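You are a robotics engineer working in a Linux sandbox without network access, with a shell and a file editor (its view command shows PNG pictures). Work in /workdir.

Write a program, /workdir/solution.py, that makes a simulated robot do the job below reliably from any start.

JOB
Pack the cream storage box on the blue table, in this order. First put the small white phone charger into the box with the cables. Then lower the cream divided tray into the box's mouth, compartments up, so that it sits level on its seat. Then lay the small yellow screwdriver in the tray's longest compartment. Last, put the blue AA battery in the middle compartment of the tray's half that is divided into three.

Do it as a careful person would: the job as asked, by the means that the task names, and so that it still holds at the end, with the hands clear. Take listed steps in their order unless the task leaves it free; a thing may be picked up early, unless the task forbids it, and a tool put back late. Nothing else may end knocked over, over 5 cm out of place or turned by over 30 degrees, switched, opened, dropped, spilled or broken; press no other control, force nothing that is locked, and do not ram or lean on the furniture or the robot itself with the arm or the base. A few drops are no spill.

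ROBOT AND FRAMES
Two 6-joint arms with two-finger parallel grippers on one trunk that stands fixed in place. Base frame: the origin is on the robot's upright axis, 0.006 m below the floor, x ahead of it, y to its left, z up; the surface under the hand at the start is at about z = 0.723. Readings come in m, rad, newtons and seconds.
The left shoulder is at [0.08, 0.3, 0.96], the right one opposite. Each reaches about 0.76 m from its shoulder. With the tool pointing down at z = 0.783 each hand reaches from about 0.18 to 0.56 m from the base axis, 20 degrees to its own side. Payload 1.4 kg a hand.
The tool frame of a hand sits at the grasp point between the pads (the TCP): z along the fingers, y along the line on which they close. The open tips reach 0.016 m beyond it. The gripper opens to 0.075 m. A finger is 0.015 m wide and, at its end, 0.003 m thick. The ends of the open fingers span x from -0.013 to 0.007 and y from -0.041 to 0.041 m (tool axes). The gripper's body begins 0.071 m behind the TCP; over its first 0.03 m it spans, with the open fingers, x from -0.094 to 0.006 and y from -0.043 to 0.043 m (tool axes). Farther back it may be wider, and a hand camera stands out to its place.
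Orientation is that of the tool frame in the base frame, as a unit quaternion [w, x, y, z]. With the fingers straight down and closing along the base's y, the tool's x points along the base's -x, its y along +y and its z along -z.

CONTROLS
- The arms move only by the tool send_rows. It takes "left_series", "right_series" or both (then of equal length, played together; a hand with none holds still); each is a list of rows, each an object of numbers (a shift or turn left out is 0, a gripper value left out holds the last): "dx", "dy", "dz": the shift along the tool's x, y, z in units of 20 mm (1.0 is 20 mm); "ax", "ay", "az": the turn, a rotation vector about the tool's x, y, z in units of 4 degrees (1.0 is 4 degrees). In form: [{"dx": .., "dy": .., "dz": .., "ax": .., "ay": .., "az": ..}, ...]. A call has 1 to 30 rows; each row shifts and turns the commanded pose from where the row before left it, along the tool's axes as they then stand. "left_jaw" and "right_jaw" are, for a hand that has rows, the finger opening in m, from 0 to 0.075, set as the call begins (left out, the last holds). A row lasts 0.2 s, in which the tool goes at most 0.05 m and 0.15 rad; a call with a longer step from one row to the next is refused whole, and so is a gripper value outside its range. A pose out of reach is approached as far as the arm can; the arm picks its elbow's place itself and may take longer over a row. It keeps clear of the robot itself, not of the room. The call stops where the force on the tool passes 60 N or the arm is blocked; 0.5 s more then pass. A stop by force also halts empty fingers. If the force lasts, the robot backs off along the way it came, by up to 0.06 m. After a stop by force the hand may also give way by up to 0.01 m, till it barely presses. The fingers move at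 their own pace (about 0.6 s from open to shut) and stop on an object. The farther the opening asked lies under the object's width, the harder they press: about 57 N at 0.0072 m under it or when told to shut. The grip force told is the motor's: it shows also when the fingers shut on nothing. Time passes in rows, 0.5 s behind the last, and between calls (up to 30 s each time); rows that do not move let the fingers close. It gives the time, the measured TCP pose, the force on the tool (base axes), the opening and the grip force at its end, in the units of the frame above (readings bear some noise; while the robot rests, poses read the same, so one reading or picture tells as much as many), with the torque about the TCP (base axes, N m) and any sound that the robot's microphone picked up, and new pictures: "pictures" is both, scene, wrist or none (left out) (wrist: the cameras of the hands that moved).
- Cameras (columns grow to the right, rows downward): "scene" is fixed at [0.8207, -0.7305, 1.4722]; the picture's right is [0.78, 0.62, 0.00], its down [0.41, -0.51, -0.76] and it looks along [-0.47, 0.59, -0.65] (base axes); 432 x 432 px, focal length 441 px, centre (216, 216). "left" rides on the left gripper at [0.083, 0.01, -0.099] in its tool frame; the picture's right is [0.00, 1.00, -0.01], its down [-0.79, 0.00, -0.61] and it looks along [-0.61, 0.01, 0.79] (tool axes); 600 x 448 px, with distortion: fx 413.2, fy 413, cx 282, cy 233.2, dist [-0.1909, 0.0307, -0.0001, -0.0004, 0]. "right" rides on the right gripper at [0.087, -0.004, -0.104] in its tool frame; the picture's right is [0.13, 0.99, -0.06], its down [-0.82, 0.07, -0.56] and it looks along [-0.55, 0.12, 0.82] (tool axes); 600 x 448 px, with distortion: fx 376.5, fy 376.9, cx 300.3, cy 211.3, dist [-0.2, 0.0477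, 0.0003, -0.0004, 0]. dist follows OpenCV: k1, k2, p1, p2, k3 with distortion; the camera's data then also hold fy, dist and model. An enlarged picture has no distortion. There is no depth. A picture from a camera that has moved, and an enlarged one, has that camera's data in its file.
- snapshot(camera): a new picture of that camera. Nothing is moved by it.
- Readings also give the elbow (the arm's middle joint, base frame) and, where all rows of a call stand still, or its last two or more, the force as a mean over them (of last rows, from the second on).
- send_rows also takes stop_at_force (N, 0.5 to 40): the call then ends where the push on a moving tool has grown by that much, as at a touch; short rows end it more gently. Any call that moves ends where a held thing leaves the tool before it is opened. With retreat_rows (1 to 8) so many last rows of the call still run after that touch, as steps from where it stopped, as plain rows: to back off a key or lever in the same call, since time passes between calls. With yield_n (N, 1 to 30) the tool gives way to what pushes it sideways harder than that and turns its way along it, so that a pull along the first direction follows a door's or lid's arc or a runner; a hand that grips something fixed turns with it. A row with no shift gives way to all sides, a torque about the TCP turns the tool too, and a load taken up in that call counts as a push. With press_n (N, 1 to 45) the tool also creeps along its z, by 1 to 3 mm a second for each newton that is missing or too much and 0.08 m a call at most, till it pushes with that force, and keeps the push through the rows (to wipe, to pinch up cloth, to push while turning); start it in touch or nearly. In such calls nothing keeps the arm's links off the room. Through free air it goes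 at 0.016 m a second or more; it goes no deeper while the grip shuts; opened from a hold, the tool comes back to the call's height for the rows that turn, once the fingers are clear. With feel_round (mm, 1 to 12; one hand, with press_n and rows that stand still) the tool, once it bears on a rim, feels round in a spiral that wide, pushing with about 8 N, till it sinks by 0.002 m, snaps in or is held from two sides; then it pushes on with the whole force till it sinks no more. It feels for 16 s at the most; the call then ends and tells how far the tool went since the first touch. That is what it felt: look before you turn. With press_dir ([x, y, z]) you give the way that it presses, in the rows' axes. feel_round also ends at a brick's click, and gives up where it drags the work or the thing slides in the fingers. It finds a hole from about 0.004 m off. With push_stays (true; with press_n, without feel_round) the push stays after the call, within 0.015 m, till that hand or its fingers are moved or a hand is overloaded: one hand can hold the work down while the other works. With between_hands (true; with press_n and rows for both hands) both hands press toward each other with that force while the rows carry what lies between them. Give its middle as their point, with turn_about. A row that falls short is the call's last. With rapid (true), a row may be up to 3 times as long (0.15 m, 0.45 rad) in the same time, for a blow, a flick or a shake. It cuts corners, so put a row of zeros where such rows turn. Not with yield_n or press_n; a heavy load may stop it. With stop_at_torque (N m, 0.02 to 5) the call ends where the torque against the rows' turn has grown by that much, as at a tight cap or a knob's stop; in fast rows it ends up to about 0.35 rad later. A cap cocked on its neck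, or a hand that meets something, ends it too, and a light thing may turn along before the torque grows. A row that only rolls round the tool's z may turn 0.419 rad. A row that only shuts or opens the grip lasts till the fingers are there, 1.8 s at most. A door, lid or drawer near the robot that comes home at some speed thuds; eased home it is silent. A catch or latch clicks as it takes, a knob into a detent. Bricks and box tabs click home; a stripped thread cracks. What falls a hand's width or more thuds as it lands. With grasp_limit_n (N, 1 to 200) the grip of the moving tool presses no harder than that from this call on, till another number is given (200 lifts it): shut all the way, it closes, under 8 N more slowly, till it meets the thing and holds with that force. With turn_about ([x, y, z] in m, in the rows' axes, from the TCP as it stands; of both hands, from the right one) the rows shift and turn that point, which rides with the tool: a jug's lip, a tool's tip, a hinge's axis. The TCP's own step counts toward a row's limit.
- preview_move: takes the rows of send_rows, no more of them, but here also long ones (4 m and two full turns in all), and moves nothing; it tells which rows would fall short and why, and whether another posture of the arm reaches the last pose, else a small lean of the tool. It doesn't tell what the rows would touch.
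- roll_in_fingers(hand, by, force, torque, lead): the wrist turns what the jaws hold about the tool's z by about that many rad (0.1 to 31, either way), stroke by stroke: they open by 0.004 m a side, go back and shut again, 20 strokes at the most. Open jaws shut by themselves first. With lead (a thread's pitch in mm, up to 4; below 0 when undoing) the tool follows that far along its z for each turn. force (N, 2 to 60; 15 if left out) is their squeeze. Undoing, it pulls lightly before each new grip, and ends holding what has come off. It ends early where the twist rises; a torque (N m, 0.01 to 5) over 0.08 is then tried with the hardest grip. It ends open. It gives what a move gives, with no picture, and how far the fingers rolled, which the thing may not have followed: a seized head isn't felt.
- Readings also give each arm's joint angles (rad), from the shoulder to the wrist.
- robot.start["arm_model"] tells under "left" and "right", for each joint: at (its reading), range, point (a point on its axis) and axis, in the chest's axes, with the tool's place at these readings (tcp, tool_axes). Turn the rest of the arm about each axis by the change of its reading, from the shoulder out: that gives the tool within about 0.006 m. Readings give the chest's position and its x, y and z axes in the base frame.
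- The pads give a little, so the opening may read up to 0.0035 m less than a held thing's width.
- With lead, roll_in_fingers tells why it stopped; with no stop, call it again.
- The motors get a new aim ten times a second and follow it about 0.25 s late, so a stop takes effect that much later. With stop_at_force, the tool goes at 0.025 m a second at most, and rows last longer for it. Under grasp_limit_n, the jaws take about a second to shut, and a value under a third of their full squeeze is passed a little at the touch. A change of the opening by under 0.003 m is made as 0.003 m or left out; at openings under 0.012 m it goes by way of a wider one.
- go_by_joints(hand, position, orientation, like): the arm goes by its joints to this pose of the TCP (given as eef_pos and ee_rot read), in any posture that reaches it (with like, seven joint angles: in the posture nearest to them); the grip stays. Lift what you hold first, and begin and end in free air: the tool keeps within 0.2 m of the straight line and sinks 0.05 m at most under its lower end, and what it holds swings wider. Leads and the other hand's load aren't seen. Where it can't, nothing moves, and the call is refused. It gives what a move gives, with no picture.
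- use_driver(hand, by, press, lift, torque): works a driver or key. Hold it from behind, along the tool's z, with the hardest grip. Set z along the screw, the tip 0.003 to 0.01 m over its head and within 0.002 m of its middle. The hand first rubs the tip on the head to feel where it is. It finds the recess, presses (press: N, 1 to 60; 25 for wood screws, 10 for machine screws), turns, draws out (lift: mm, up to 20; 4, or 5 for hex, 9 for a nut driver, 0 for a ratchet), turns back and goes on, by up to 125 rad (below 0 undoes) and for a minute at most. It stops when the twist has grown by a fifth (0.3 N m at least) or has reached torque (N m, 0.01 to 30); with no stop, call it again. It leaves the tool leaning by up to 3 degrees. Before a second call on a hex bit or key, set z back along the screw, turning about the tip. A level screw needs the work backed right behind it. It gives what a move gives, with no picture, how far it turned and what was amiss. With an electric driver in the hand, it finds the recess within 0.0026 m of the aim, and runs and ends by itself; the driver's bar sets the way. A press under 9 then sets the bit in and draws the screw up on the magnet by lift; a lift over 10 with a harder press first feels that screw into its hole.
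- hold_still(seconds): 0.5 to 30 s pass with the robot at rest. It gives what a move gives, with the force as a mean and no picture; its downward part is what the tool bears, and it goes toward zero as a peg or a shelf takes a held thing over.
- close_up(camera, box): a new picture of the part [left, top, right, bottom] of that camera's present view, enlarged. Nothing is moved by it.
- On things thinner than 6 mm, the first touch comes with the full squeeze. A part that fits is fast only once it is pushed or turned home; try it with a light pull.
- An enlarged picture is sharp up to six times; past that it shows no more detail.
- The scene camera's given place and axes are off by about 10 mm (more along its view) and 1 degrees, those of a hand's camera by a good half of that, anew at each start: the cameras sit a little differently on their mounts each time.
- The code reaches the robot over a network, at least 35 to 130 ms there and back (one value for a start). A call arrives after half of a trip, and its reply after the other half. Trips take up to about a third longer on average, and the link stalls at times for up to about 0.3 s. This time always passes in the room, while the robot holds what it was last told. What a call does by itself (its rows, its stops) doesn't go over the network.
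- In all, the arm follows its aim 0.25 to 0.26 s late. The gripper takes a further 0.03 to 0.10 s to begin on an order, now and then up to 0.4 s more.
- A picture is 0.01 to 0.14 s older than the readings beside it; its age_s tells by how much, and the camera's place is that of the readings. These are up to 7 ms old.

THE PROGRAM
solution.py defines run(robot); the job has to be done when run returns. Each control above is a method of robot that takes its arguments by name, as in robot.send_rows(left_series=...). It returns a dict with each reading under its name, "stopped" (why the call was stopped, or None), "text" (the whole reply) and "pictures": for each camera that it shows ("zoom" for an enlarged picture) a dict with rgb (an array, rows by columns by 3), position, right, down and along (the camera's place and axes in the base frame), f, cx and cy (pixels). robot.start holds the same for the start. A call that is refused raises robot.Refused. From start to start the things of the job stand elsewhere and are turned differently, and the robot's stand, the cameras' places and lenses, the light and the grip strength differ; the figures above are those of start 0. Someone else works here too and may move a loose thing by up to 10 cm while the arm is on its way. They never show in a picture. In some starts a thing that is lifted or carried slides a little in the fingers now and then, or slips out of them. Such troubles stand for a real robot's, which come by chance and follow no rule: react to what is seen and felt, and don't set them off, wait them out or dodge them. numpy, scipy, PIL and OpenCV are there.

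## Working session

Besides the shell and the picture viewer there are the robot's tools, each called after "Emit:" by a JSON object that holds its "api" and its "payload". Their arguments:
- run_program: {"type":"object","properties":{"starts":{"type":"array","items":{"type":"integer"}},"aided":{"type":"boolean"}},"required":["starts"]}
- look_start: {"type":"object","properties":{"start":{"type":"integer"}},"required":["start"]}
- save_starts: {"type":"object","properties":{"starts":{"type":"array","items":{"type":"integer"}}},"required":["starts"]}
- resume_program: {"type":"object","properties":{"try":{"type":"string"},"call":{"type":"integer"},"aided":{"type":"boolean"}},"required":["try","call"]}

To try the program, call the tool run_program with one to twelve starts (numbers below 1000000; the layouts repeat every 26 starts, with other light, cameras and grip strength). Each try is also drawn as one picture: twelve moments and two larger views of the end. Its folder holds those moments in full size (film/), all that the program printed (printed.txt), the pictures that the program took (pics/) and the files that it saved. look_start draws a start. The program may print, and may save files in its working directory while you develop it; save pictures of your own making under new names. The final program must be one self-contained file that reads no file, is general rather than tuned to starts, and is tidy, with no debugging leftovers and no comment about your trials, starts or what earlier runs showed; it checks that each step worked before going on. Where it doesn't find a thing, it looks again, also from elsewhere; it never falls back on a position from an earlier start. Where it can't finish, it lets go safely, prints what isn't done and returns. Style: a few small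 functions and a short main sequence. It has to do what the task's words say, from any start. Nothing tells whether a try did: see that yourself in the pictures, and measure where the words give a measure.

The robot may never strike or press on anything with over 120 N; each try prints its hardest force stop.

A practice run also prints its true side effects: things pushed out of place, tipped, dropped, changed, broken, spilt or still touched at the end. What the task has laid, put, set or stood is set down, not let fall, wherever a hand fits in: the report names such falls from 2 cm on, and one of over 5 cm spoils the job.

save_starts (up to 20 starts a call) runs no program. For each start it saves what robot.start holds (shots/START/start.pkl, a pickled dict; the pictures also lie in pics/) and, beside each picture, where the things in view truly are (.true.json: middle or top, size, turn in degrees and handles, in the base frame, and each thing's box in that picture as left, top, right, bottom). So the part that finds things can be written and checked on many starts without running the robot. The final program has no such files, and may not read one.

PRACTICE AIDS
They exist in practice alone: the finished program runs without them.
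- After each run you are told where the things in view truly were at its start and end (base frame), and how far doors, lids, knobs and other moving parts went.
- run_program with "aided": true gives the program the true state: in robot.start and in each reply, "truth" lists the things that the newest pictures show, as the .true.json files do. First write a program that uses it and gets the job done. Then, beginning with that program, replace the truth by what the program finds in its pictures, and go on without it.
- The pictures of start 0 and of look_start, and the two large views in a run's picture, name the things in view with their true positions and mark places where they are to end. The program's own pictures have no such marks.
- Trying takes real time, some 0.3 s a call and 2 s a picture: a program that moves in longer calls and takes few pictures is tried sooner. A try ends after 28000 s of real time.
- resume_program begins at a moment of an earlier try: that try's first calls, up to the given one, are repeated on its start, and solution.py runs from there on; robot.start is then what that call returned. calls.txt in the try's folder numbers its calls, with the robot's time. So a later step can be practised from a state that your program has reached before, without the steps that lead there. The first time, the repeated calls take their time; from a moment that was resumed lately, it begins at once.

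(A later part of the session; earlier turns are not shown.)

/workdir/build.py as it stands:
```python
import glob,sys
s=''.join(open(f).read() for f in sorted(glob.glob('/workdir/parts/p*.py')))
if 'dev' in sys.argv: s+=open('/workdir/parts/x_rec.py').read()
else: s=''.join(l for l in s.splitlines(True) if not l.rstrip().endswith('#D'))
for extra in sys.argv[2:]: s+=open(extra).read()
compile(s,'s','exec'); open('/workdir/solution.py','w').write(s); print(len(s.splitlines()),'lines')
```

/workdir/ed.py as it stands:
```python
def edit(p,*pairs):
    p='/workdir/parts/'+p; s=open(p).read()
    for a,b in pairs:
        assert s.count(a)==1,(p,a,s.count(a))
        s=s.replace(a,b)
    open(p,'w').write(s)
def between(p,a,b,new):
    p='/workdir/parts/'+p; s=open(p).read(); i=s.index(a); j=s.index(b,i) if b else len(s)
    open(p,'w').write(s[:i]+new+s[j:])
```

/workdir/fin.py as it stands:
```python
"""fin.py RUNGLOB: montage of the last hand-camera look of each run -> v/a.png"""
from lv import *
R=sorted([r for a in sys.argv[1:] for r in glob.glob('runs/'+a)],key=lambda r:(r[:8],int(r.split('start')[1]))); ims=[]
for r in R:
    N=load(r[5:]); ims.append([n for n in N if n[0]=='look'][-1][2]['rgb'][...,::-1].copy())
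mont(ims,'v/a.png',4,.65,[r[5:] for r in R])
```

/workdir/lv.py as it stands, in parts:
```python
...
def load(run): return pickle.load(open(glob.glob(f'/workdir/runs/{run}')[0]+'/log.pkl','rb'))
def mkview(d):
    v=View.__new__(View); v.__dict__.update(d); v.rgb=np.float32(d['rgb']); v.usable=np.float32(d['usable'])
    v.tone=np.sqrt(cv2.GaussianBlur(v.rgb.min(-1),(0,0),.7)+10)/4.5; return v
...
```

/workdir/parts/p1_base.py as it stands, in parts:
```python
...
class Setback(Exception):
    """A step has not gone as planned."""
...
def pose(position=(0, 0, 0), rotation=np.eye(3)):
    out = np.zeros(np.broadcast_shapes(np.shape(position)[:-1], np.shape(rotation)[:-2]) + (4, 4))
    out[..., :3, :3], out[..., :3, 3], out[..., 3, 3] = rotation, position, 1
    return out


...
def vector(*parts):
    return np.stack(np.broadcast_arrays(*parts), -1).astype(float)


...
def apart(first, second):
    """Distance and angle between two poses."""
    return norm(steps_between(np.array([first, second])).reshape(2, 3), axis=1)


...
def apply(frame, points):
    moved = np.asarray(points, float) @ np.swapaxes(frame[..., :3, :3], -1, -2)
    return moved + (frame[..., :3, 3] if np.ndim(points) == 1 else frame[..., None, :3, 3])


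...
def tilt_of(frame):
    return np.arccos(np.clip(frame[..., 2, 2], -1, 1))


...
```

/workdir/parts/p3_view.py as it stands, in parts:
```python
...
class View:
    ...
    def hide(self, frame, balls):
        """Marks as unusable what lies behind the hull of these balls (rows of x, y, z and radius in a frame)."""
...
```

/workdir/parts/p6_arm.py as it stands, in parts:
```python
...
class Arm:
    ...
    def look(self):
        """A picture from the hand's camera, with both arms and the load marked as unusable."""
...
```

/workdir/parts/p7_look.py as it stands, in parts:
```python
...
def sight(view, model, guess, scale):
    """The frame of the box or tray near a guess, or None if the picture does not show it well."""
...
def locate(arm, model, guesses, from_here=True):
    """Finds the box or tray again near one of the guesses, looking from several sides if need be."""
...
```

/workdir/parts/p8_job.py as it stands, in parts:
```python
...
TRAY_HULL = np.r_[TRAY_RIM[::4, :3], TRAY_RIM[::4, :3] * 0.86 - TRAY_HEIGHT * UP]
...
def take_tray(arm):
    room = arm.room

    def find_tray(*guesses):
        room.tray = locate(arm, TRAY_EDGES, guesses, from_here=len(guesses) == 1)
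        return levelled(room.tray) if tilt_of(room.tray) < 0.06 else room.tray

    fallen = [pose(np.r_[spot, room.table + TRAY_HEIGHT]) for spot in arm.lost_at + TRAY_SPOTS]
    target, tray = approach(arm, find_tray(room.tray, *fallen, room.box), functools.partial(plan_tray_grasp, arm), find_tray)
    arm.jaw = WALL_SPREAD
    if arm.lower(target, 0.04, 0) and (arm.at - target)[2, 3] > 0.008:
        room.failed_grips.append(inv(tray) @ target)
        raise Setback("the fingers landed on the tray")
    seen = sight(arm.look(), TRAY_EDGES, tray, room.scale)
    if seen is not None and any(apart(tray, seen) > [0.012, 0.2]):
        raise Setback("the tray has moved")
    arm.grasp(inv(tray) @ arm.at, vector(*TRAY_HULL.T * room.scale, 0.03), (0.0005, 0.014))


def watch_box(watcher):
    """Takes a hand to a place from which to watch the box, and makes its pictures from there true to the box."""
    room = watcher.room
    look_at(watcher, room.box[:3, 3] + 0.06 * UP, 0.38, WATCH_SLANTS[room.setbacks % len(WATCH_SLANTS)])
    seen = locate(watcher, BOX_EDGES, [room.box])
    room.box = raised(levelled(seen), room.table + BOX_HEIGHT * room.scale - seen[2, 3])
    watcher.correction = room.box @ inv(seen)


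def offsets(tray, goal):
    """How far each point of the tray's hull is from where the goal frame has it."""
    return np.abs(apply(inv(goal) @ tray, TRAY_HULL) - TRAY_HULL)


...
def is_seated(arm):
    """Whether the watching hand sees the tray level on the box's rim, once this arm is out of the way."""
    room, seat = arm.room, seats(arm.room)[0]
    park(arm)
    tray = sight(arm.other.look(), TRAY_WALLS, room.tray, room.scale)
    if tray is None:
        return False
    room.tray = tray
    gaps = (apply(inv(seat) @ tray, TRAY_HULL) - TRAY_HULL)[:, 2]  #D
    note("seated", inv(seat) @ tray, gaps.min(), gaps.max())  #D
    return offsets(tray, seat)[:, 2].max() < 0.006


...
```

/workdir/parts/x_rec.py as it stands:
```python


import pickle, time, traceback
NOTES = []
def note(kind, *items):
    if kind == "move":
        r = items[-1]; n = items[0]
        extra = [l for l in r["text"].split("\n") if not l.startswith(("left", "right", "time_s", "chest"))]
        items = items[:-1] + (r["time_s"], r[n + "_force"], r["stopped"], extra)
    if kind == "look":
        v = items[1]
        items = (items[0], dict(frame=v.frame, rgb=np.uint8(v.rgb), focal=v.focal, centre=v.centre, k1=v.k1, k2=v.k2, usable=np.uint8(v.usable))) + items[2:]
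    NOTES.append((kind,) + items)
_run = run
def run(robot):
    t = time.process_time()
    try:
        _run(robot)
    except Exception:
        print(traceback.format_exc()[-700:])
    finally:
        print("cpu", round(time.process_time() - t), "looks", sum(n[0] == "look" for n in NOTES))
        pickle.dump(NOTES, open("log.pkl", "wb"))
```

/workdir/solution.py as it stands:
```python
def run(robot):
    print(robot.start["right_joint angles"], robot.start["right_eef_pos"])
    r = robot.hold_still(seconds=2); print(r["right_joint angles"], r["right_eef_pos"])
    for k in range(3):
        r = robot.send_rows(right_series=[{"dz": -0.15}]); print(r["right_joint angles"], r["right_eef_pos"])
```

```bash
cd /workdir; cat > t23.py <<'E'
from lv import *
from multiprocessing import Pool
def one(r):
    try: N=load(r[5:])
    except Exception: return ''
    o=[]; last=None; tray=None; D=None
    for i,n in enumerate(N):
        if n[0]=='look': lk=n
        if n[0]=='sight' and n[1]=='box': last=(i,n,lk,tray)
        if n[0]=='sight' and n[1]=='tray' and n[3]>.85 and n[4]>.4 and lk[1]=='left': tray=n[2]
        if n[0]=='lined' and last:
            j,b,l,T=last; last=None; s=b[5]
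            v=mkview(l[2]); v.hide(T,vector(*TRAY_HULL.T*s,R))
            import dev
            got=[]
            dev.note=lambda *a: got.append(a)
            sight.__globals__['note']=dev.note
            f=sight(v,BOX_EDGES,b[6],s)
            g=got[-1]
            o.append('t%.1f>%.1f q%.2f>%.2f s%.2f>%.2f'%(np.degrees(tilt_of(b[2])),np.degrees(tilt_of(g[2])),b[3],g[3],b[4],g[4]))
            F=pose([0,0,FLANGE*s]); D=inv(F)@inv(g[2])@b[2]@F
        if n[0]=='seated' and D is not None:
            gaps=(apply(D@n[1],TRAY_HULL)-TRAY_HULL)[:,2]
            o.append('[%.0f..%.0f]>[%.0f..%.0f]'%(n[2]*1000,n[3]*1000,gaps.min()*1000,gaps.max()*1000))
    return r[5:]+' '+' '.join(o)
R=float(sys.argv[1])
with Pool(8) as p:
    for l in p.map(one,sorted(glob.glob('runs/01[5-8]_*')+glob.glob('runs/02[12]_*'))): print(l)
E
nproc; time python t23.py 0.02
```

```text
2
015_start20 t1.7>1.8 q0.98>0.99 s1.00>0.73 [-0..1]>[-0..2]
015_start22 t0.7>0.9 q0.95>0.94 s0.90>0.87 [-2..-0]>[-1..0]
015_start38 t0.8>0.8 q1.00>1.00 s0.76>0.63 [-1..1]>[-1..2]
015_start47 t3.0>3.2 q1.00>1.00 s0.93>0.80 [-0..1]>[0..2]
016_start41 t2.2>2.1 q0.99>1.00 s0.93>0.81 [-1..2]>[-1..3]
016_start42 t1.6>1.6 q0.93>0.90 s1.00>0.76 [-1..3]>[-1..3]
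016_start43 t1.2>1.4 q0.99>0.99 s0.93>0.75 [-4..-2]>[-5..-3]
016_start44 t2.1>2.2 q0.88>0.84 s0.85>0.64 [0..3]>[-0..3]
017_start45 t0.3>10.6 q0.89>0.88 s0.89>0.64 [1..2]>[-39..6]
017_start46 t1.3>1.2 q0.98>0.98 s0.92>0.73 [-1..1]>[-1..1]
017_start48 t0.8>0.9 q0.99>0.99 s0.89>0.86 [-2..-1]>[-2..-1]
017_start49 t0.1>0.1 q0.96>0.97 s0.90>0.78 [-0..0]>[-0..0]
018_start50 t1.0>1.2 q1.00>0.99 s1.00>0.71 [-0..2]>[-2..2]
018_start51 t0.6>0.9 q0.96>0.97 s0.95>0.65 [-1..0]>[1..2]
018_start52 t0.8>0.6 q0.99>1.00 s0.94>0.73 [-1..1]>[-1..1]
018_start53 t2.5>2.0 q1.00>1.00 s0.98>0.74 [-4..-2]>[-7..-1]
021_start54 t1.5>1.4 q0.99>1.00 s1.00>0.81 [-1..0]>[-1..1]
021_start55 t1.1>1.1 q0.99>0.99 s0.84>0.77 t1.1>3.0 q1.00>0.74 s0.94>0.67 [-0..2]>[-6..5]
021_start56 t1.0>1.5 q1.00>1.00 s0.86>0.63 [1..1]>[2..3]
021_start57 t0.8>0.8 q0.99>1.00 s0.95>0.71 [1..2]>[1..2]
021_start58 t1.1>1.0 q0.99>1.00 s1.00>0.77 [-2..0]>[-2..0]
021_start59 t0.4>0.4 q0.99>1.00 s0.85>0.62 [1..2]>[1..2]
021_start60 t0.9>1.0 q0.99>0.99 s0.95>0.78 [-0..1]>[0..1]
021_start61 t0.9>0.7 q0.94>0.96 s0.70>0.49 [-1..2]>[-1..3]
021_start62 t0.3>0.1 q0.99>1.00 s0.82>0.63 t0.2>9.5 q0.99>0.75 s0.91>0.45 [-1..1]>[23..73]
021_start63 t0.3>0.3 q0.85>0.84 s0.99>0.74 [-0..1]>[0..1]
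021_start64 t1.3>1.3 q0.98>0.98 s0.85>0.70 [1..2]>[1..2]
021_start65 t1.8>1.6 q1.00>1.00 s0.90>0.73 [-1..1]>[-0..2]
022_start66 t1.4>1.1 q0.99>0.99 s0.88>0.65 [-0..2]>[-2..2]
022_start67 t1.2>1.1 q1.00>1.00 s0.71>0.59 [-1..2]>[0..2]
022_start68 t0.5>0.7 q0.99>0.99 s0.96>0.72 [-0..1]>[-1..1]
022_start69 t0.9>0.8 q0.98>0.97 s0.99>0.83 [0..1]>[1..2]
022_start70 t2.3>3.3 q0.86>0.94 s0.75>0.58 [0..2]>[-8..1]
022_start71 t0.7>0.1 q1.00>1.00 s0.63>0.40 [-0..0]>[1..3]
022_start72 t1.3>1.4 q1.00>1.00 s0.99>0.75 [-1..1]>[-1..1]
022_start73 t0.9>1.0 q1.00>1.00 s0.90>0.75 [0..1]>[0..1]
022_start74 t0.8>0.8 q0.99>0.99 s0.98>0.94 [-0..1]>[-0..1]
022_start75 t0.9>0.7 q0.99>0.99 s0.63>0.52 [2..3]>[3..3]
022_start85 t0.2>0.2 q0.99>1.00 s1.00>0.74 [-0..2]>[-0..2]
022_start89 t3.1>2.3 q0.92>0.99 s0.72>0.53 [-14..-3]>[-10..-2] t0.5>8.5 q0.95>0.74 s0.73>0.57 [0..2]>[-36..2]
real	0m15.525s
user	0m28.968s
sys	0m1.085s
```

```bash
cd /workdir; cat > t24.py <<'E'
from lv import *
allt=[]
for r in sorted(glob.glob('runs/01[3-8]_*')+glob.glob('runs/02[12]_*')):
    try: N=load(r[5:])
    except Exception: continue
    on=False; o=[]
    for i,n in enumerate(N):
        if n[0]=='survey': on=True
        if on and n[0]=='sight' and (n[1]=='box' or (len(n)>7 and n[7]==len(SEATED_EDGES))):
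            t=np.degrees(tilt_of(n[2])); ok=n[3]>.7 and n[4]>.25
            if ok: allt.append(t)
            if t>3 or n[3]<.85: o.append('%d%s%s t%.1f q%.2f s%.2f |'%(i,n[1],'' if ok else '(rej)',t,n[3],n[4]))
    if o: print(r[5:],*o)
print(len(allt),np.percentile(allt,[50,90,99,100]))
E
python t24.py
```

```text
013_start12 262tray t1.4 q0.77 s0.64 |
013_start18 216tray t0.9 q0.78 s0.49 |
014_start24 235tray t2.5 q0.72 s0.55 |
014_start25 292tray t1.5 q0.80 s0.53 |
014_start26 240tray t0.4 q0.80 s0.50 |
014_start27 91box t1.3 q0.77 s0.52 | 291tray t1.0 q0.83 s0.55 |
014_start30 65box t5.8 q0.93 s0.54 | 69box t5.8 q0.96 s0.59 | 225tray t1.6 q0.78 s0.69 | 229tray t1.6 q0.80 s0.71 | 316tray t4.2 q0.78 s0.55 |
015_start20 80box t0.5 q0.84 s0.52 | 231tray t1.5 q0.84 s0.49 | 290tray t0.9 q0.83 s0.58 |
015_start38 229tray t1.1 q0.83 s0.71 |
015_start47 82box t3.6 q1.00 s0.56 | 86box t3.5 q0.99 s0.55 | 143box t3.0 q1.00 s0.93 | 231tray t1.4 q0.82 s0.65 |
016_start44 111box t4.1 q0.89 s0.27 | 115box t1.6 q0.82 s0.34 | 308tray t1.9 q0.81 s0.53 |
017_start46 537tray t0.9 q0.80 s0.60 |
017_start48 320tray t1.1 q0.82 s0.58 |
018_start52 78box t0.9 q0.84 s0.42 | 307tray t1.1 q0.84 s0.49 |
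018_start53 86box t1.0 q0.80 s0.39 | 273tray t1.3 q0.81 s0.47 |
021_start54 229tray t2.1 q0.83 s0.36 |
021_start55 355tray t1.1 q0.82 s0.57 |
021_start56 78box t3.7 q1.00 s0.49 | 82box t3.6 q0.98 s0.46 | 235tray t0.6 q0.75 s0.62 | 289tray t7.1 q0.72 s0.50 |
021_start58 216tray t2.1 q0.81 s0.62 |
021_start59 106box(rej) t1.0 q0.55 s0.55 | 414tray t1.9 q0.71 s0.40 |
021_start60 263tray t1.3 q0.79 s0.70 |
021_start62 377tray t0.7 q0.80 s0.60 |
021_start63 153box t0.3 q0.85 s0.99 | 231tray t1.2 q0.75 s0.61 |
021_start64 254tray t1.6 q0.82 s0.79 |
022_start67 222tray t2.2 q0.82 s0.56 |
022_start68 88box t0.3 q0.83 s0.51 | 227tray t0.9 q0.80 s0.35 | 281tray t0.7 q0.81 s0.57 |
022_start69 202tray t0.8 q0.83 s0.57 |
022_start70 80box t3.2 q0.98 s0.28 |
022_start72 220tray t1.1 q0.76 s0.38 |
022_start73 197box t4.0 q0.94 s0.48 |
022_start85 296tray t0.7 q0.70 s0.44 |
022_start89 167box t3.1 q0.92 s0.72 |
232 [0.9076 2.4829 5.2935 7.14  ]
```

```bash
cd /workdir; python - <<'E'
from ed import *
edit('p8_job.py',
("""    seen = sight(arm.look(), TRAY_EDGES, tray, room.scale)
    if seen is not None and any(apart(tray, seen) > [0.012, 0.2]):
        raise Setback("the tray has moved")
""","""    if apply(arm.at, CAMERA)[2] > tray[2, 3] + 0.025:
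        seen = sight(arm.look(), TRAY_EDGES, tray, room.scale)
        if seen is not None and any(apart(tray, seen) > [0.012, 0.2]):
            raise Setback("the tray has moved")
"""),
("""    seen = locate(watcher, BOX_EDGES, [room.box])
""","""    seen = locate(watcher, BOX_EDGES, [room.box])
    if tilt_of(seen) > 0.1:
        raise Setback("the box's rim is not seen well")
"""),
("""    gaps = (apply(inv(seat) @ tray, TRAY_HULL) - TRAY_HULL)[:, 2]  #D
""","""    gaps = (apply(inv(seat) @ tray, TRAY_HULL) - TRAY_HULL)[:, 2]
"""),
("""    return offsets(tray, seat)[:, 2].max() < 0.006
""","""    return gaps.min() > -0.018 and gaps.max() < 0.006
"""))
E
python build.py dev
```

```text
1250 lines
```

Emit:
{"api": "run_program", "payload": {"starts": [111,137,163,90,116,115,80,83], "aided": true}}

```text
start 111: the program ran to its end; ended at 389 s after 237 calls; force stops 0; side effects: aa battery was let fall 3 cm into its place; picture: runs/024_start111/film.png
truly, at the start (base frame, m): phone charger middle [0.477, -0.112, 0.797], turned -50.0 degrees; divided tray middle [0.59, 0.389, 0.806], turned -72.0 degrees; tray seat in the storage box's mouth top [0.638, 0.06, 0.915], turned -2.0 degrees; small screwdriver middle [0.551, -0.313, 0.791], turned 144.0 degrees; long tray compartment top [0.561, 0.343, 0.788], turned -72.0 degrees; aa battery middle [0.625, -0.297, 0.793], turned -89.0 degrees; middle tray compartment top [0.632, 0.394, 0.788], turned -72.0 degrees; hot air blower middle [0.641, 0.142, 0.853], turned 2.0 degrees; blower cord middle [0.657, 0.147, 0.867]; coiled cable jack middle [0.573, 0.047, 0.872], turned 16.0 degrees; coiled cable USB plug middle [0.565, -0.034, 0.862], turned -167.0 degrees; modem middle [0.627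, 0.097, 0.805], turned 88.0 degrees; coiled black cable middle [0.611, 0.047, 0.871]; grey cable middle [0.592, -0.03, 0.853]; black audio cable middle [0.601, -0.034, 0.861]; storage box middle [0.638, 0.06, 0.869], turned -2.0 degrees
truly, at the end (base frame, m): divided tray middle [0.637, 0.059, 0.936], turned -92.0 degrees; tray seat in the storage box's mouth top [0.638, 0.06, 0.915], turned -2.0 degrees; small screwdriver middle [0.607, 0.037, 0.924], turned 113.0 degrees; long tray compartment top [0.594, 0.026, 0.918], turned -92.0 degrees; aa battery middle [0.69, 0.078, 0.926], turned -28.0 degrees; middle tray compartment top [0.679, 0.049, 0.918], turned -92.0 degrees
truly, parts that move: blower switch slides from 0 (shut) to 9 (open) mm: -0 at the start, -0 to -0 on the way, -0 at the end; left lid latch turns from 0 (shut) to 100 (open) degrees: 0.1 at the start, 0.1 to 0.1 on the way, 0.1 at the end
Setback: the fingers missed it
The box is packed.
cpu 43 looks 37

start 137: the program ran to its end; ended at 368 s after 231 calls; force stops 0; side effects: aa battery was let fall 2 cm into its place; picture: runs/024_start137/film.png
truly, at the start (base frame, m): phone charger middle [0.477, -0.112, 0.797], turned -50.0 degrees; divided tray middle [0.59, 0.389, 0.806], turned -72.0 degrees; tray seat in the storage box's mouth top [0.638, 0.06, 0.915], turned -2.0 degrees; small screwdriver middle [0.551, -0.313, 0.791], turned 144.0 degrees; long tray compartment top [0.561, 0.343, 0.788], turned -72.0 degrees; aa battery middle [0.625, -0.297, 0.793], turned -89.0 degrees; middle tray compartment top [0.632, 0.394, 0.788], turned -72.0 degrees; blower cord middle [0.657, 0.146, 0.867]; coiled cable jack middle [0.573, 0.047, 0.872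], turned 16.0 degrees; grey cable middle [0.593, -0.03, 0.853]; coiled black cable middle [0.611, 0.047, 0.871]; black audio cable middle [0.601, -0.034, 0.861]; storage box middle [0.638, 0.06, 0.869], turned -2.0 degrees; thin black cable middle [0.606, 0.029, 0.859]; monitor power adapter middle [0.592, 0.021, 0.838], turned 90.0 degrees; first audio cable jack middle [0.609, 0.016, 0.869], turned -63.0 degrees
truly, at the end (base frame, m): divided tray middle [0.636, 0.06, 0.936], turned -92.0 degrees; tray seat in the storage box's mouth top [0.637, 0.06, 0.915], turned -2.0 degrees; small screwdriver middle [0.612, 0.046, 0.924], turned 106.0 degrees; long tray compartment top [0.592, 0.027, 0.918], turned -92.0 degrees; aa battery middle [0.702, 0.052, 0.926], turned -78.0 degrees; middle tray compartment top [0.677, 0.05, 0.918], turned -92.0 degrees
truly, parts that move: blower switch slides from 0 (shut) to 9 (open) mm: -0 at the start, -0 to -0 on the way, -0 at the end; left lid latch turns from 0 (shut) to 100 (open) degrees: 0.1 at the start, 0.1 to 0.1 on the way, 0.1 at the end
The box is packed.
cpu 40 looks 34

start 163: the program ran to its end; ended at 333 s after 212 calls; force stops 0; side effects: none; picture: runs/024_start163/film.png
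truly, at the start (base frame, m): phone charger middle [0.477, -0.112, 0.797], turned -50.0 degrees; cream storage box top [0.638, 0.06, 0.789], turned -2.0 degrees; divided tray middle [0.59, 0.389, 0.806], turned -72.0 degrees; tray seat in the storage box's mouth top [0.638, 0.06, 0.915], turned -2.0 degrees; small screwdriver middle [0.551, -0.313, 0.791], turned 144.0 degrees; long tray compartment top [0.561, 0.343, 0.788], turned -72.0 degrees; aa battery middle [0.625, -0.297, 0.793], turned -89.0 degrees; middle tray compartment top [0.632, 0.394, 0.788], turned -72.0 degrees; hot air blower middle [0.642, 0.142, 0.853], turned 3.0 degrees; blower cord middle [0.657, 0.147, 0.868]; coiled cable jack middle [0.573, 0.047, 0.872], turned 15.0 degrees; coiled cable USB plug middle [0.565, -0.034, 0.862], turned -167.0 degrees; modem middle [0.627, 0.097, 0.805], turned 88.0 degrees; coiled black cable middle [0.611, 0.047, 0.871]; grey cable middle [0.592, -0.03, 0.853]; black audio cable middle [0.601, -0.034, 0.861]
truly, at the end (base frame, m): divided tray middle [0.637, 0.061, 0.936], turned -92.0 degrees; tray seat in the storage box's mouth top [0.638, 0.06, 0.915], turned -2.0 degrees; small screwdriver middle [0.614, 0.042, 0.924], turned 105.0 degrees; long tray compartment top [0.594, 0.028, 0.918], turned -92.0 degrees; aa battery middle [0.706, 0.045, 0.926], turned -92.0 degrees; middle tray compartment top [0.679, 0.051, 0.918], turned -92.0 degrees
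truly, parts that move: blower switch slides from 0 (shut) to 9 (open) mm: -0 at the start, -0 to -0 on the way, -0 at the end; left lid latch turns from 0 (shut) to 100 (open) degrees: 0.2 at the start, 0.2 to 0.2 on the way, 0.2 at the end
The box is packed.
cpu 43 looks 38

start 90: the program ran to its end; ended at 403 s after 227 calls; force stops 0; side effects: none; picture: runs/024_start90/film.png
truly, at the start (base frame, m): phone charger middle [0.515, -0.277, 0.798], turned 61.0 degrees; divided tray middle [0.588, 0.272, 0.808], turned -16.0 degrees; tray seat in the storage box's mouth top [0.567, -0.071, 0.916], turned -3.0 degrees; small screwdriver middle [0.718, -0.341, 0.793], turned 63.0 degrees; long tray compartment top [0.609, 0.222, 0.79], turned -16.0 degrees; aa battery middle [0.615, -0.265, 0.795], turned -120.0 degrees; middle tray compartment top [0.608, 0.31, 0.79], turned -16.0 degrees; grey cable middle [0.519, -0.159, 0.855]; black audio cable middle [0.528, -0.163, 0.862]; first audio cable jack middle [0.538, -0.114, 0.871], turned -64.0 degrees; monitor power adapter middle [0.52, -0.109, 0.84], turned 89.0 degrees; coiled cable jack middle [0.501, -0.082, 0.873], turned 15.0 degrees; thin black cable middle [0.534, -0.101, 0.86]; coiled black cable middle [0.539, -0.084, 0.872]; laptop power adapter middle [0.596, -0.127, 0.871], turned -94.0 degrees; storage box middle [0.567, -0.071, 0.87], turned -3.0 degrees
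truly, at the end (base frame, m): divided tray middle [0.567, -0.068, 0.937], turned -93.0 degrees; tray seat in the storage box's mouth top [0.566, -0.069, 0.916], turned -3.0 degrees; small screwdriver middle [0.526, -0.099, 0.925], turned 103.0 degrees; long tray compartment top [0.524, -0.1, 0.919], turned -93.0 degrees; aa battery middle [0.603, -0.054, 0.927], turned 173.0 degrees; middle tray compartment top [0.609, -0.078, 0.919], turned -93.0 degrees
truly, parts that move: blower switch slides from 0 (shut) to 9 (open) mm: -0 at the start, -0 to -0 on the way, -0 at the end
Setback: the charger is not between the fingers
Setback: it does not stay in one place
The box is packed.
cpu 45 looks 45

start 116: the program ran to its end; ended at 368 s after 212 calls; force stops 0; side effects: none; picture: runs/024_start116/film.png
truly, at the start (base frame, m): phone charger middle [0.515, -0.277, 0.798], turned 61.0 degrees; divided tray middle [0.588, 0.272, 0.808], turned -16.0 degrees; tray seat in the storage box's mouth top [0.567, -0.071, 0.916], turned -3.0 degrees; small screwdriver middle [0.718, -0.341, 0.793], turned 63.0 degrees; long tray compartment top [0.609, 0.222, 0.79], turned -16.0 degrees; aa battery middle [0.615, -0.265, 0.795], turned -120.0 degrees; middle tray compartment top [0.608, 0.31, 0.79], turned -16.0 degrees; coiled cable USB plug middle [0.492, -0.163, 0.863], turned -168.0 degrees; grey cable middle [0.519, -0.159, 0.855]; black audio cable middle [0.528, -0.163, 0.862]; grey cable USB plug middle [0.551, -0.157, 0.867], turned -90.0 degrees; first audio cable jack middle [0.538, -0.114, 0.871], turned -64.0 degrees; monitor power adapter middle [0.52, -0.109, 0.84], turned 89.0 degrees; coiled cable jack middle [0.501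, -0.082, 0.873], turned 15.0 degrees; thin black cable middle [0.534, -0.101, 0.86]; coiled black cable middle [0.539, -0.084, 0.872]
truly, at the end (base frame, m): divided tray middle [0.568, -0.07, 0.937], turned -93.0 degrees; tray seat in the storage box's mouth top [0.567, -0.071, 0.916], turned -3.0 degrees; small screwdriver middle [0.524, -0.092, 0.925], turned 107.0 degrees; long tray compartment top [0.524, -0.102, 0.919], turned -93.0 degrees; aa battery middle [0.602, -0.078, 0.927], turned 174.0 degrees; middle tray compartment top [0.609, -0.08, 0.919], turned -93.0 degrees
truly, parts that move: blower switch slides from 0 (shut) to 9 (open) mm: -0 at the start, -0 to -0 on the way, -0 at the end
Setback: the charger is not between the fingers
The box is packed.
cpu 41 looks 40

start 115: the program ran to its end; ended at 381 s after 210 calls; force stops 0; side effects: none; picture: runs/024_start115/film.png
truly, at the start (base frame, m): phone charger middle [0.61, -0.284, 0.732], turned 144.0 degrees; divided tray middle [0.509, 0.288, 0.741], turned -174.0 degrees; tray seat in the storage box's mouth top [0.543, -0.069, 0.84], turned 8.0 degrees; small screwdriver middle [0.634, -0.385, 0.727], turned 168.0 degrees; long tray compartment top [0.473, 0.323, 0.724], turned -174.0 degrees; aa battery middle [0.545, -0.343, 0.728], turned 134.0 degrees; middle tray compartment top [0.505, 0.249, 0.724], turned -174.0 degrees; coiled cable USB plug middle [0.491, -0.165, 0.792], turned -158.0 degrees; grey cable middle [0.515, -0.158, 0.784]; black audio cable middle [0.523, -0.16, 0.791]; thin cable USB plug middle [0.522, -0.147, 0.789], turned -143.0 degrees; grey cable USB plug middle [0.544, -0.151, 0.796], turned -80.0 degrees; first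 audio cable jack middle [0.523, -0.114, 0.799], turned -54.0 degrees; coiled cable jack middle [0.486, -0.09, 0.801], turned 25.0 degrees; monitor power adapter middle [0.506, -0.112, 0.77], turned 99.0 degrees; thin black cable middle [0.518, -0.102, 0.789]
truly, at the end (base frame, m): divided tray middle [0.544, -0.071, 0.859], turned -83.0 degrees; tray seat in the storage box's mouth top [0.543, -0.069, 0.84], turned 8.0 degrees; small screwdriver middle [0.506, -0.112, 0.849], turned -97.0 degrees; long tray compartment top [0.51, -0.108, 0.843], turned -83.0 degrees; aa battery middle [0.58, -0.069, 0.85], turned -175.0 degrees; middle tray compartment top [0.583, -0.074, 0.843], turned -83.0 degrees
truly, parts that move: blower fan turns from 0 (shut) to 360 (open) degrees: 0 at the start, 0 to 0 on the way, 0 at the end; blower switch slides from 0 (shut) to 9 (open) mm: -0 at the start, -0 to -0 on the way, -0 at the end; lid carry handle turns from 0 (shut) to 180 (open) degrees: -0 at the start, -0 to -0 on the way, -0 at the end; left lid latch turns from 0 (shut) to 100 (open) degrees: 0 at the start, 0 to 0 on the way, 0 at the end; right lid latch turns from 0 (shut) to 100 (open) degrees: 91.6 at the start, 91.6 to 91.6 on the way, 91.6 at the end
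The box is packed.
cpu 39 looks 41

start 80: the program ran to its end; ended at 351 s after 206 calls; force stops 0; side effects: none; picture: runs/024_start80/film.png
truly, at the start (base frame, m): phone charger middle [0.466, -0.246, 0.788], turned -121.0 degrees; divided tray middle [0.446, 0.303, 0.797], turned 19.0 degrees; tray seat in the storage box's mouth top [0.52, 0.004, 0.904], turned 180.0 degrees; small screwdriver middle [0.619, -0.388, 0.783], turned -174.0 degrees; long tray compartment top [0.491, 0.274, 0.78], turned 19.0 degrees; aa battery middle [0.551, -0.219, 0.784], turned -5.0 degrees; middle tray compartment top [0.44, 0.344, 0.78], turned 19.0 degrees; blower cord middle [0.504, -0.081, 0.857]; laptop power adapter middle [0.488, 0.059, 0.86], turned 89.0 degrees; blower plug middle [0.473, -0.028, 0.846], turned -34.0 degrees; coiled black cable middle [0.546, 0.018, 0.861]; storage box middle [0.52, 0.004, 0.859], turned 180.0 degrees; storage box lid middle [0.749, 0.334, 0.803], turned -85.0 degrees; wide paint brush middle [0.774, -0.261, 0.785], turned -84.0 degrees; left lid latch middle [0.735, 0.484, 0.789], turned to 0.2 degrees (shut 0.0, open 100.0); right lid latch middle [0.763, 0.175, 0.793], turned to 96.3 degrees (shut 0.0, open 100.0)
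truly, at the end (base frame, m): divided tray middle [0.519, 0.006, 0.925], turned 90.0 degrees; tray seat in the storage box's mouth top [0.52, 0.004, 0.904], turned 180.0 degrees
truly, parts that move: left lid latch turns from 0 (shut) to 100 (open) degrees: 0.2 at the start, 0.2 to 0.2 on the way, 0.2 at the end; right lid latch turns from 0 (shut) to 100 (open) degrees: 96.3 at the start, 96.3 to 96.3 on the way, 96.3 at the end; lid carry handle turns from 0 (shut) to 180 (open) degrees: -0 at the start, -0 to -0 on the way, -0 at the end; blower switch slides from 0 (shut) to 9 (open) mm: -0 at the start, -0 to -0 on the way, -0 at the end; blower fan turns from 0 (shut) to 360 (open) degrees: 0 at the start, 0 to 0 on the way, -0 at the end
The box is packed.
cpu 43 looks 40

start 83: the program ran to its end; ended at 297 s after 182 calls; force stops 0; side effects: none; picture: runs/024_start83/film.png
truly, at the start (base frame, m): phone charger middle [0.532, -0.37, 0.802], turned -160.0 degrees; divided tray middle [0.458, 0.28, 0.811], turned 14.0 degrees; tray seat in the storage box's mouth top [0.511, -0.022, 0.921], turned -11.0 degrees; small screwdriver middle [0.604, -0.346, 0.796], turned 101.0 degrees; long tray compartment top [0.502, 0.247, 0.793], turned 14.0 degrees; aa battery middle [0.525, -0.229, 0.798], turned -24.0 degrees; middle tray compartment top [0.456, 0.324, 0.793], turned 14.0 degrees; hot air blower middle [0.528, 0.059, 0.859], turned -6.0 degrees; blower cord middle [0.545, 0.061, 0.873]; modem middle [0.506, 0.016, 0.811], turned 79.0 degrees; coiled cable jack middle [0.444, -0.024, 0.877], turned 7.0 degrees; storage box middle [0.511, -0.022, 0.875], turned -11.0 degrees; coiled black cable middle [0.482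, -0.031, 0.877]; storage box lid middle [0.743, 0.343, 0.817], turned -85.0 degrees; thin black cable middle [0.474, -0.048, 0.864]; monitor power adapter middle [0.458, -0.054, 0.844], turned 81.0 degrees
truly, at the end (base frame, m): divided tray middle [0.513, -0.02, 0.943], turned 79.0 degrees; tray seat in the storage box's mouth top [0.511, -0.022, 0.921], turned -11.0 degrees; small screwdriver middle [0.563, 0.008, 0.931], turned 115.0 degrees; long tray compartment top [0.561, 0.006, 0.925], turned 79.0 degrees; aa battery middle [0.464, 0.001, 0.933], turned -39.0 degrees
truly, parts that move: blower switch slides from 0 (shut) to 10 (open) mm: -0 at the start, -0 to -0 on the way, -0 at the end; lid carry handle turns from 0 (shut) to 180 (open) degrees: -0 at the start, -0 to -0 on the way, -0 at the end; left lid latch turns from 0 (shut) to 100 (open) degrees: 0 at the start, 0 to 0 on the way, 0 at the end; right lid latch turns from 0 (shut) to 100 (open) degrees: 86.7 at the start, 86.7 to 86.7 on the way, 86.7 at the end
The box is packed.
cpu 34 looks 31
```

```bash
cd /workdir; python sm.py '024_*'; python fin.py '024_*'
```

```text
024_start80 s1.024/1.030/true1.028 c1.0 s0.7 43Gct4c1 c4.8 b1.2 c1.2 64Gct0c1 c0.5 c0.3 z+8 c2.5 (-1,2) probe6 probe-30 c-1.4 147Gt[58 27 -16 h-90 t30]c5 L95:15/2 L66:8/1 L56:1/0 L47:2/0 L18:1/0 SEAT0..1 s0.0 220Gst38c11 s0.0 z-5 (-0,0) <248tray q0.93/0.23> down13 down10 s-2.2 b0.3 281Gbt12c1 b0.7 b0.7 z+5 b4.0 (-2,-1) down0 b1.4 | lag 19@328 F15@298 | ch -23 tray dz0 [20, -58, -32] [21, 42, -30]
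024_start83 s1.057/1.053/true1.064 c1.1 s0.7 b4.2 42Gct0c0 c0.2 b1.8 z-3 c2.6 (-4,-3) probe-35 c1.4 107Gt[60 28 -17 h-90 t35]c6 L87:12/0 L75:3/0 L58:1/0 L48:2/0 L19:1/0 SEAT2..3 s0.0 186Gst15c5 s0.6 z+3 s0.7 (-4,-0) down3 s-1.4 b0.5 243Gbt12c1 b0.5 z-2 b2.7 (3,1) down2 b-1.3 | lag 23@93 F15@82 | ch -31 tray dz1 [35, -41, -31] [11, 49, -29]
024_start90 s1.041/1.053/true1.040 c4.5 b1.7 s1.0 c4.3 c1.3 58Gct38c5 c1.2 c1.3 z+6 (-10,-1) **78 the charger is not between the fingers** c0.5 85Gct38c5 c0.7 z-0 (-0,0) probe-14 c1.1 142Gt[-42 -35 -17 h90 t45]c7 L79:14/3 L71:3/1 L43:9/1 L60:2/0 L45:1/0 L20:1/0 SEAT-0..2 s0.2 219Gst41c17 s-0.0 z-1 (-2,0) down-1 s-1.6 b0.5 270Gbt38c8 b2.1 b2.9 b0.6 b2.4 b3.2 b0.6 b2.3 **300 it does not stay in one place** b0.6 307Gbt38c8 b1.9 b2.7 z+1 (6,0) down32 down5 b-0.3 | lag 29@321 F16@345 | ch -16 tray dz0 [32, -38, -32] [-15, 34, -30]
024_start111 s1.046/1.047/true1.048 c5.1 s0.7 b1.3 c0.9 58Gct12c15 c0.3 c0.2 z+2 c0.7 (1,2) <91box q0.86/0.19> probe10 probe0 probe-20 c-0.2 155Gt[-42 -56 -17 h90 t45]c12 L105:15/2 L62:9/1 L55:2/1 L45:1/0 L17:2/0 SEAT0..2 s-0.0 231Gst12c9 s1.0 z-1 s0.6 (0,2) <258tray q0.98/0.34> down3 s-1.3 b0.6 294Gbt28c37 b1.2 z-1 b5.2 (-0,0) **320 the fingers missed it** b1.3 330Gbt40c56 b2.2 z+1 (-1,1) down29 down28 down27 b-2.0 | lag 25@141 F18@119 | ch -17 tray dz0 [22, -28, -31] [-20, 50, -30]
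024_start115 s0.959/0.958/true0.960 s0.9 b1.5 c1.1 46Gct25c3 c1.0 56Gct15c1 c0.4 z+3 c1.3 (-2,1) probe3 probe-31 c1.7 134Gt[-39 -24 -13 h90 t45]c6 L93:6/3 L66:5/1 L57:1/0 L56:5/0 L48:2/1 L28:6/1 L12:4/1 SEAT0..3 s0.2 212Gst38c3 s3.4 s0.1 z-1 (-1,-0) down2 s3.1 s0.1 b0.6 289Gbt25c2 b2.0 z-0 b5.0 (-0,-1) down0 b-1.4 | lag 24@120 F15@333 | ch -26 tray dz-0 [38, -44, -30] [3, 37, -29]
024_start116 s1.043/1.051/true1.040 c3.4 s5.4 b2.9 s0.9 c1.3 58Gct38c5 c1.1 c1.2 z+5 (-10,-1) **79 the charger is not between the fingers** c0.4 86Gct38c5 c0.8 z+0 (-2,2) probe-17 c1.0 141Gt[-42 -35 -17 h90 t45]c7 L82:10/1 L77:3/0 L41:10/2 L57:2/0 L44:2/0 L16:1/0 SEAT-1..1 s0.3 219Gst41c17 s0.1 z-2 (-2,-0) <243tray q0.74/0.74> down2 s0.6 b0.7 270Gbt38c7 b2.3 b3.9 b0.7 b2.6 b2.6 z+2 (3,1) down36 down6 b-0.6 | lag 21@256 F17@231 | ch -21 tray dz0 [23, -41, -32] [6, 33, -30]
024_start137 s1.045/1.047/true1.048 s0.6 b1.0 c1.2 63Gct12c14 c0.2 z+3 c0.8 (-2,1) probe-5 probe5 probe-4 probe-12 c-1.1 168Gt[-42 -49 -17 h90 t45]c11 L98:11/1 L60:9/1 L61:4/0 L45:3/0 L24:3/0 <230tray q0.72/0.92> SEAT-0..2 s-0.1 243Gst12c9 s1.1 z-1 s0.6 (-1,1) down3 s-1.5 b0.5 306Gbt27c34 b1.2 z-1 b3.1 (-4,1) down27 down24 down23 b-1.7 | lag 24@123 F18@155 | ch -14 tray dz0 [14, -22, -31] [5, 63, -30]
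024_start163 s1.046/1.047/true1.048 c2.8 s0.7 b1.0 50Gct4c15 c0.2 z+0 c0.9 (-1,-2) <77box q0.59/0.39> probe5 probe-17 c-1.5 127Gt[-42 -49 -17 h90 t45]c11 L85:18/10 L56:12/3 L42:10/2 L43:9/2 L43:9/2 L43:9/2 L33:8/2 L34:8/2 L34:8/2 L33:8/2 L11:5/1 SEAT-1..1 s0.1 231Gst12c8 s0.3 z-0 s0.6 (1,2) down3 s-1.1 b0.7 295Gbt28c36 b1.4 z-0 b3.7 (-5,1) down27 down25 down23 b-0.4 | lag 34@160 F18@337 | ch -20 tray dz0 [19, -21, -31] [13, 66, -30]
```

View /workdir/v/a.png

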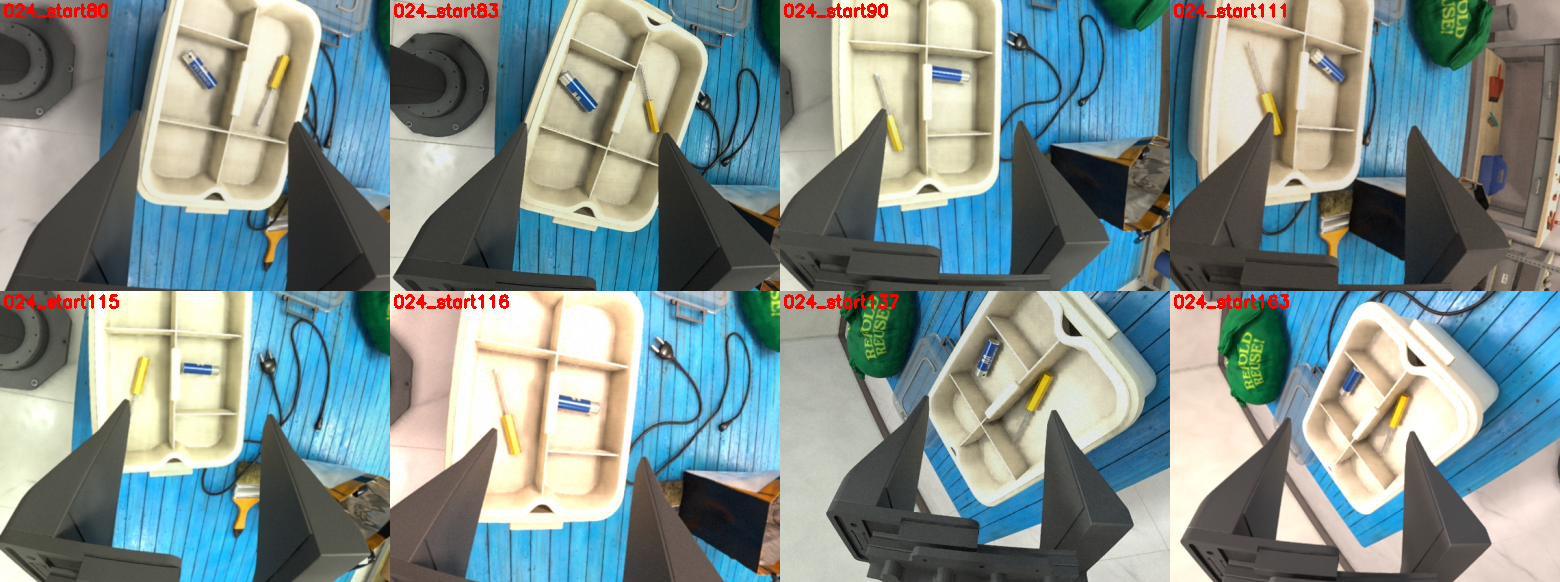

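```bash
cd /workdir; python lv.py 024_start90 262:320 | cut -c1-160; python lv.py 024_start116 262:300 | cut -c1-160;  python lv.py 024_start163 140:215 m | cut -c1-170
```

```text
263 LOOK r [456 -142 1104 h126 t33]  screwdriver -1.6[532 -133 924 y102 t0.0]
267 LOOK r [565 -260 995 h114 t30]  battery 0.5[613 -279 793 y62 t0.0]
270 grasp battery [610 -284 802 h62 t38] 7.557
273 LOOK r [612 -300 870 h62 t38]  battery 2.1[618 -260 793 y56 t0.0]
277 LOOK r [612 -294 855 h56 t38]  battery 2.9[621 -253 793 y58 t0.0]
281 LOOK r [571 -252 986 h113 t27]  battery 0.6[613 -276 793 y58 t0.0]
285 LOOK r [610 -299 870 h58 t38]  battery 2.4[619 -260 793 y54 t0.0]
289 LOOK r [612 -296 856 h54 t38]  battery 3.2[620 -254 793 y54 t0.0]
293 LOOK r [566 -253 988 h112 t28]  battery 0.6[612 -276 793 y62 t0.0]
297 LOOK r [609 -299 865 h63 t38]  battery 2.3[618 -259 793 y54 t0.0]
300 setback it does not stay in one place
304 LOOK r [569 -249 992 h113 t28]  battery 0.6[612 -277 793 y62 t0.0]
307 grasp battery [610 -282 804 h70 t38] 8.189
310 LOOK r [610 -299 873 h70 t38]  battery 1.9[617 -263 793 y58 t0.0]
314 LOOK r [612 -296 857 h66 t38]  battery 2.7[619 -255 793 y54 t0.0]

263 LOOK r [457 -139 1101 h126 t33]  screwdriver 0.6[530 -126 921 y102 t0.0]
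267 LOOK r [563 -258 997 h115 t31]  battery 0.7[614 -281 793 y62 t0.0]
270 grasp battery [611 -286 802 h62 t38] 7.09
273 LOOK r [612 -296 871 h62 t38]  battery 2.3[617 -262 793 y58 t0.0]
277 LOOK r [609 -294 851 h58 t38]  battery 3.9[622 -254 793 y54 t0.0]
281 LOOK r [567 -252 984 h109 t27]  battery 0.7[613 -278 793 y58 t0.0]
285 LOOK r [611 -298 871 h58 t38]  battery 2.6[618 -261 793 y56 t0.0]
289 LOOK r [613 -296 869 h56 t38]  battery 2.6[618 -260 793 y58 t0.0]

140 l 1r [535 415 814 h19 t45] lag [ 2.  -0.6  5.9] 0.6 o34.1 t149  
141 l 1r [532 415 806 h19 t45] lag [ 1.8 -0.5  4.1] 0.6 o34.1 t149  
142 l 4r [533 413 806 h19 t45] lag [ 2.2 -2.   4.4] 0.8 o1.8 t151  
143 r 24r [506 -99 1165 h94 t46] lag [ 0.  -1.3 -0.2] 0.6 o75.0 t156  
144 r 1r [506 -99 1166 h94 t46] lag [ 0.  -1.4 -0.1] 0.6 o75.0 t157  
145 LOOK r [506 -99 1166 h94 t46]
146 r 1r [506 -99 1166 h94 t46] lag [ 0.  -1.4 -0.1] 0.6 o75.0 t158  
147 LOOK r [506 -99 1166 h94 t46]  box [641 55 945 y-92 t0.9] q1.00 seen0.90 s1.046
149 l 27r [577 108 1030 h-3 t41] lag [ -9.9   5.8 -13.9] 4.0 o1.8 t165  
150 l 3r [588 102 1034 h-2 t44] lag [ -9.3   5.7 -15.3] 4.2 o1.8 t166  
151 r 1r [506 -99 1166 h94 t46] lag [ 0.  -1.4 -0. ] 0.6 o75.0 t166  
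152 LOOK r [506 -99 1166 h94 t46]  tray [636 48 1042 y-95 t10.4] q0.86 seen0.77 s1.046
154 lined 0.1 [8 -5 85 y-3 t10.4] 0.01833
155 l 7r [594 106 997 h0 t52] lag [ -8.2   5.  -31.4] 6.0 o1.8 t169  
156 r 1r [506 -99 1166 h94 t46] lag [ 0.  -1.4 -0. ] 0.6 o75.0 t170  
157 LOOK r [506 -99 1166 h94 t46]  tray [642 55 1012 y-93 t2.9] q0.87 seen0.78 s1.046
159 lined 0.075 [1 1 56 y-0 t2.9] 0.01245
160 l 2r [592 107 983 h0 t52] lag [ -9.9   5.  -32.2] 5.8 o1.8 t172  
161 r 1r [506 -99 1166 h94 t46] lag [ 0.  -1.4 -0. ] 0.6 o75.0 t173  
162 LOOK r [506 -99 1166 h94 t46]  tray [639 55 999 y-93 t2.3] q0.94 seen0.78 s1.046
164 lined 0.058 [0 -2 42 y-0 t2.3] 0.009789
165 l 1r [592 106 983 h0 t52] lag [-10.7   4.9 -31.1] 5.9 o1.8 t174  
166 r 1r [506 -99 1166 h94 t46] lag [ 0.  -1.4 -0. ] 0.6 o75.0 t175  
167 LOOK r [506 -99 1166 h94 t46]  tray [640 55 1000 y-93 t2.1] q0.93 seen0.78 s1.046
169 lined 0.058 [1 -1 43 y-0 t2.1] 0.009164
170 l 1r [592 107 983 h0 t52] lag [-10.4   4.8 -31. ] 5.8 o1.8 t177  
171 r 1r [506 -99 1166 h94 t46] lag [ 0.  -1.4 -0. ] 0.6 o75.0 t177  
172 LOOK r [506 -99 1166 h94 t46]  tray [640 55 1000 y-93 t2.1] q0.93 seen0.78 s1.046
174 lined 0.058 [1 -1 43 y-0 t2.1] 0.009137
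175 l 1r [593 108 983 h0 t52] lag [-10.1   5.2 -31. ] 5.8 o1.8 t179  
176 r 1r [506 -99 1166 h94 t46] lag [ 0.  -1.4 -0. ] 0.6 o75.0 t180  
177 LOOK r [506 -99 1166 h94 t46]  tray [640 55 999 y-93 t2.1] q0.94 seen0.78 s1.046
179 lined 0.058 [0 -1 43 y-0 t2.1] 0.009278
180 l 2r [592 108 974 h0 t53] lag [-10.9   4.8 -29.1] 5.6 o1.8 t182  
181 r 1r [506 -99 1166 h94 t46] lag [ 0.  -1.4 -0. ] 0.6 o75.0 t182  
182 LOOK r [506 -99 1166 h94 t46]  tray [640 55 990 y-92 t2.1] q0.95 seen0.78 s1.046
184 lined 0.046 [0 -1 33 y-0 t2.1] 0.008303
185 l 1r [593 107 974 h0 t53] lag [-10.1   4.  -28.9] 5.4 o1.8 t184  
186 r 1r [506 -99 1166 h94 t46] lag [ 0.  -1.4 -0. ] 0.6 o75.0 t185  
187 LOOK r [506 -99 1166 h94 t46]  tray [640 55 990 y-92 t1.9] q0.95 seen0.78 s1.046
189 lined 0.046 [1 -1 34 y-0 t1.9] 0.007921
190 l 1r [593 107 974 h0 t53] lag [-10.3   3.  -29.2] 5.2 o1.8 t186  
191 r 1r [506 -99 1166 h94 t46] lag [ 0.  -1.4 -0. ] 0.6 o75.0 t187  
192 LOOK r [506 -99 1166 h94 t46]  tray [640 55 990 y-92 t1.9] q0.95 seen0.78 s1.046
194 lined 0.046 [1 -1 34 y0 t1.9] 0.007764
195 l 1r [592 107 974 h-0 t53] lag [-10.5   2.3 -28.6] 5.1 o1.8 t189  
196 r 1r [506 -99 1166 h94 t46] lag [ 0.  -1.4 -0. ] 0.6 o75.0 t190  
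197 LOOK r [506 -99 1166 h94 t46]  tray [640 55 990 y-93 t1.8] q0.95 seen0.78 s1.046
199 lined 0.046 [0 -1 33 y-0 t1.8] 0.007777
200 l 3r [591 108 952 h0 t53] lag [-11.4   3.8 -23.1] 5.0 o1.8 t192  
201 r 1r [506 -99 1166 h94 t46] lag [ 0.  -1.4 -0. ] 0.6 o75.0 t192  
202 LOOK r [506 -99 1166 h94 t46]  tray [639 57 968 y-92 t1.4] q0.95 seen0.78 s1.046
204 lined 0.018 [-1 -2 11 y-0 t1.4] 0.004536
205 l 1r [591 108 949 h0 t53] lag [-11.6   4.7 -20.8] 4.7 o1.8 t194  
206 l 1r [591 106 945 h-0 t54] lag [-11.2   4.3 -15.7] 4.2 o1.8 t195  
207 l 1r [592 108 941 h0 t54] lag [-11.1   5.2 -13.6] 4.0 o1.8 t196  
208 l 1r [594 107 939 h0 t55] lag [ -9.    5.3 -10.2] 3.2 o1.8 t196  
209 l 1r [595 107 937 h0 t55] lag [-7.9  5.1 -6.2] 2.9 o1.8 t197  
210 l 1r [596 108 937 h0 t55] lag [-5.7  6.5 -0.3] 2.3 o1.8 t198  
211 l 1r [595 106 937 h0 t55] lag [-4.2  5.9  5.8] 1.9 o1.8 t198  
212 l 1r [595 106 936 h0 t55] lag [-2.7  5.3 11.5] 1.9 o1.8 t199  
213 l 1r [595 106 936 h0 t55] lag [-1.3  4.8 17.1] 2.1 o1.8 t200  
214 l 2r [596 107 937 h0 t55] lag [-7.1  5.5 -4.1] 2.5 o1.8 t201  
```

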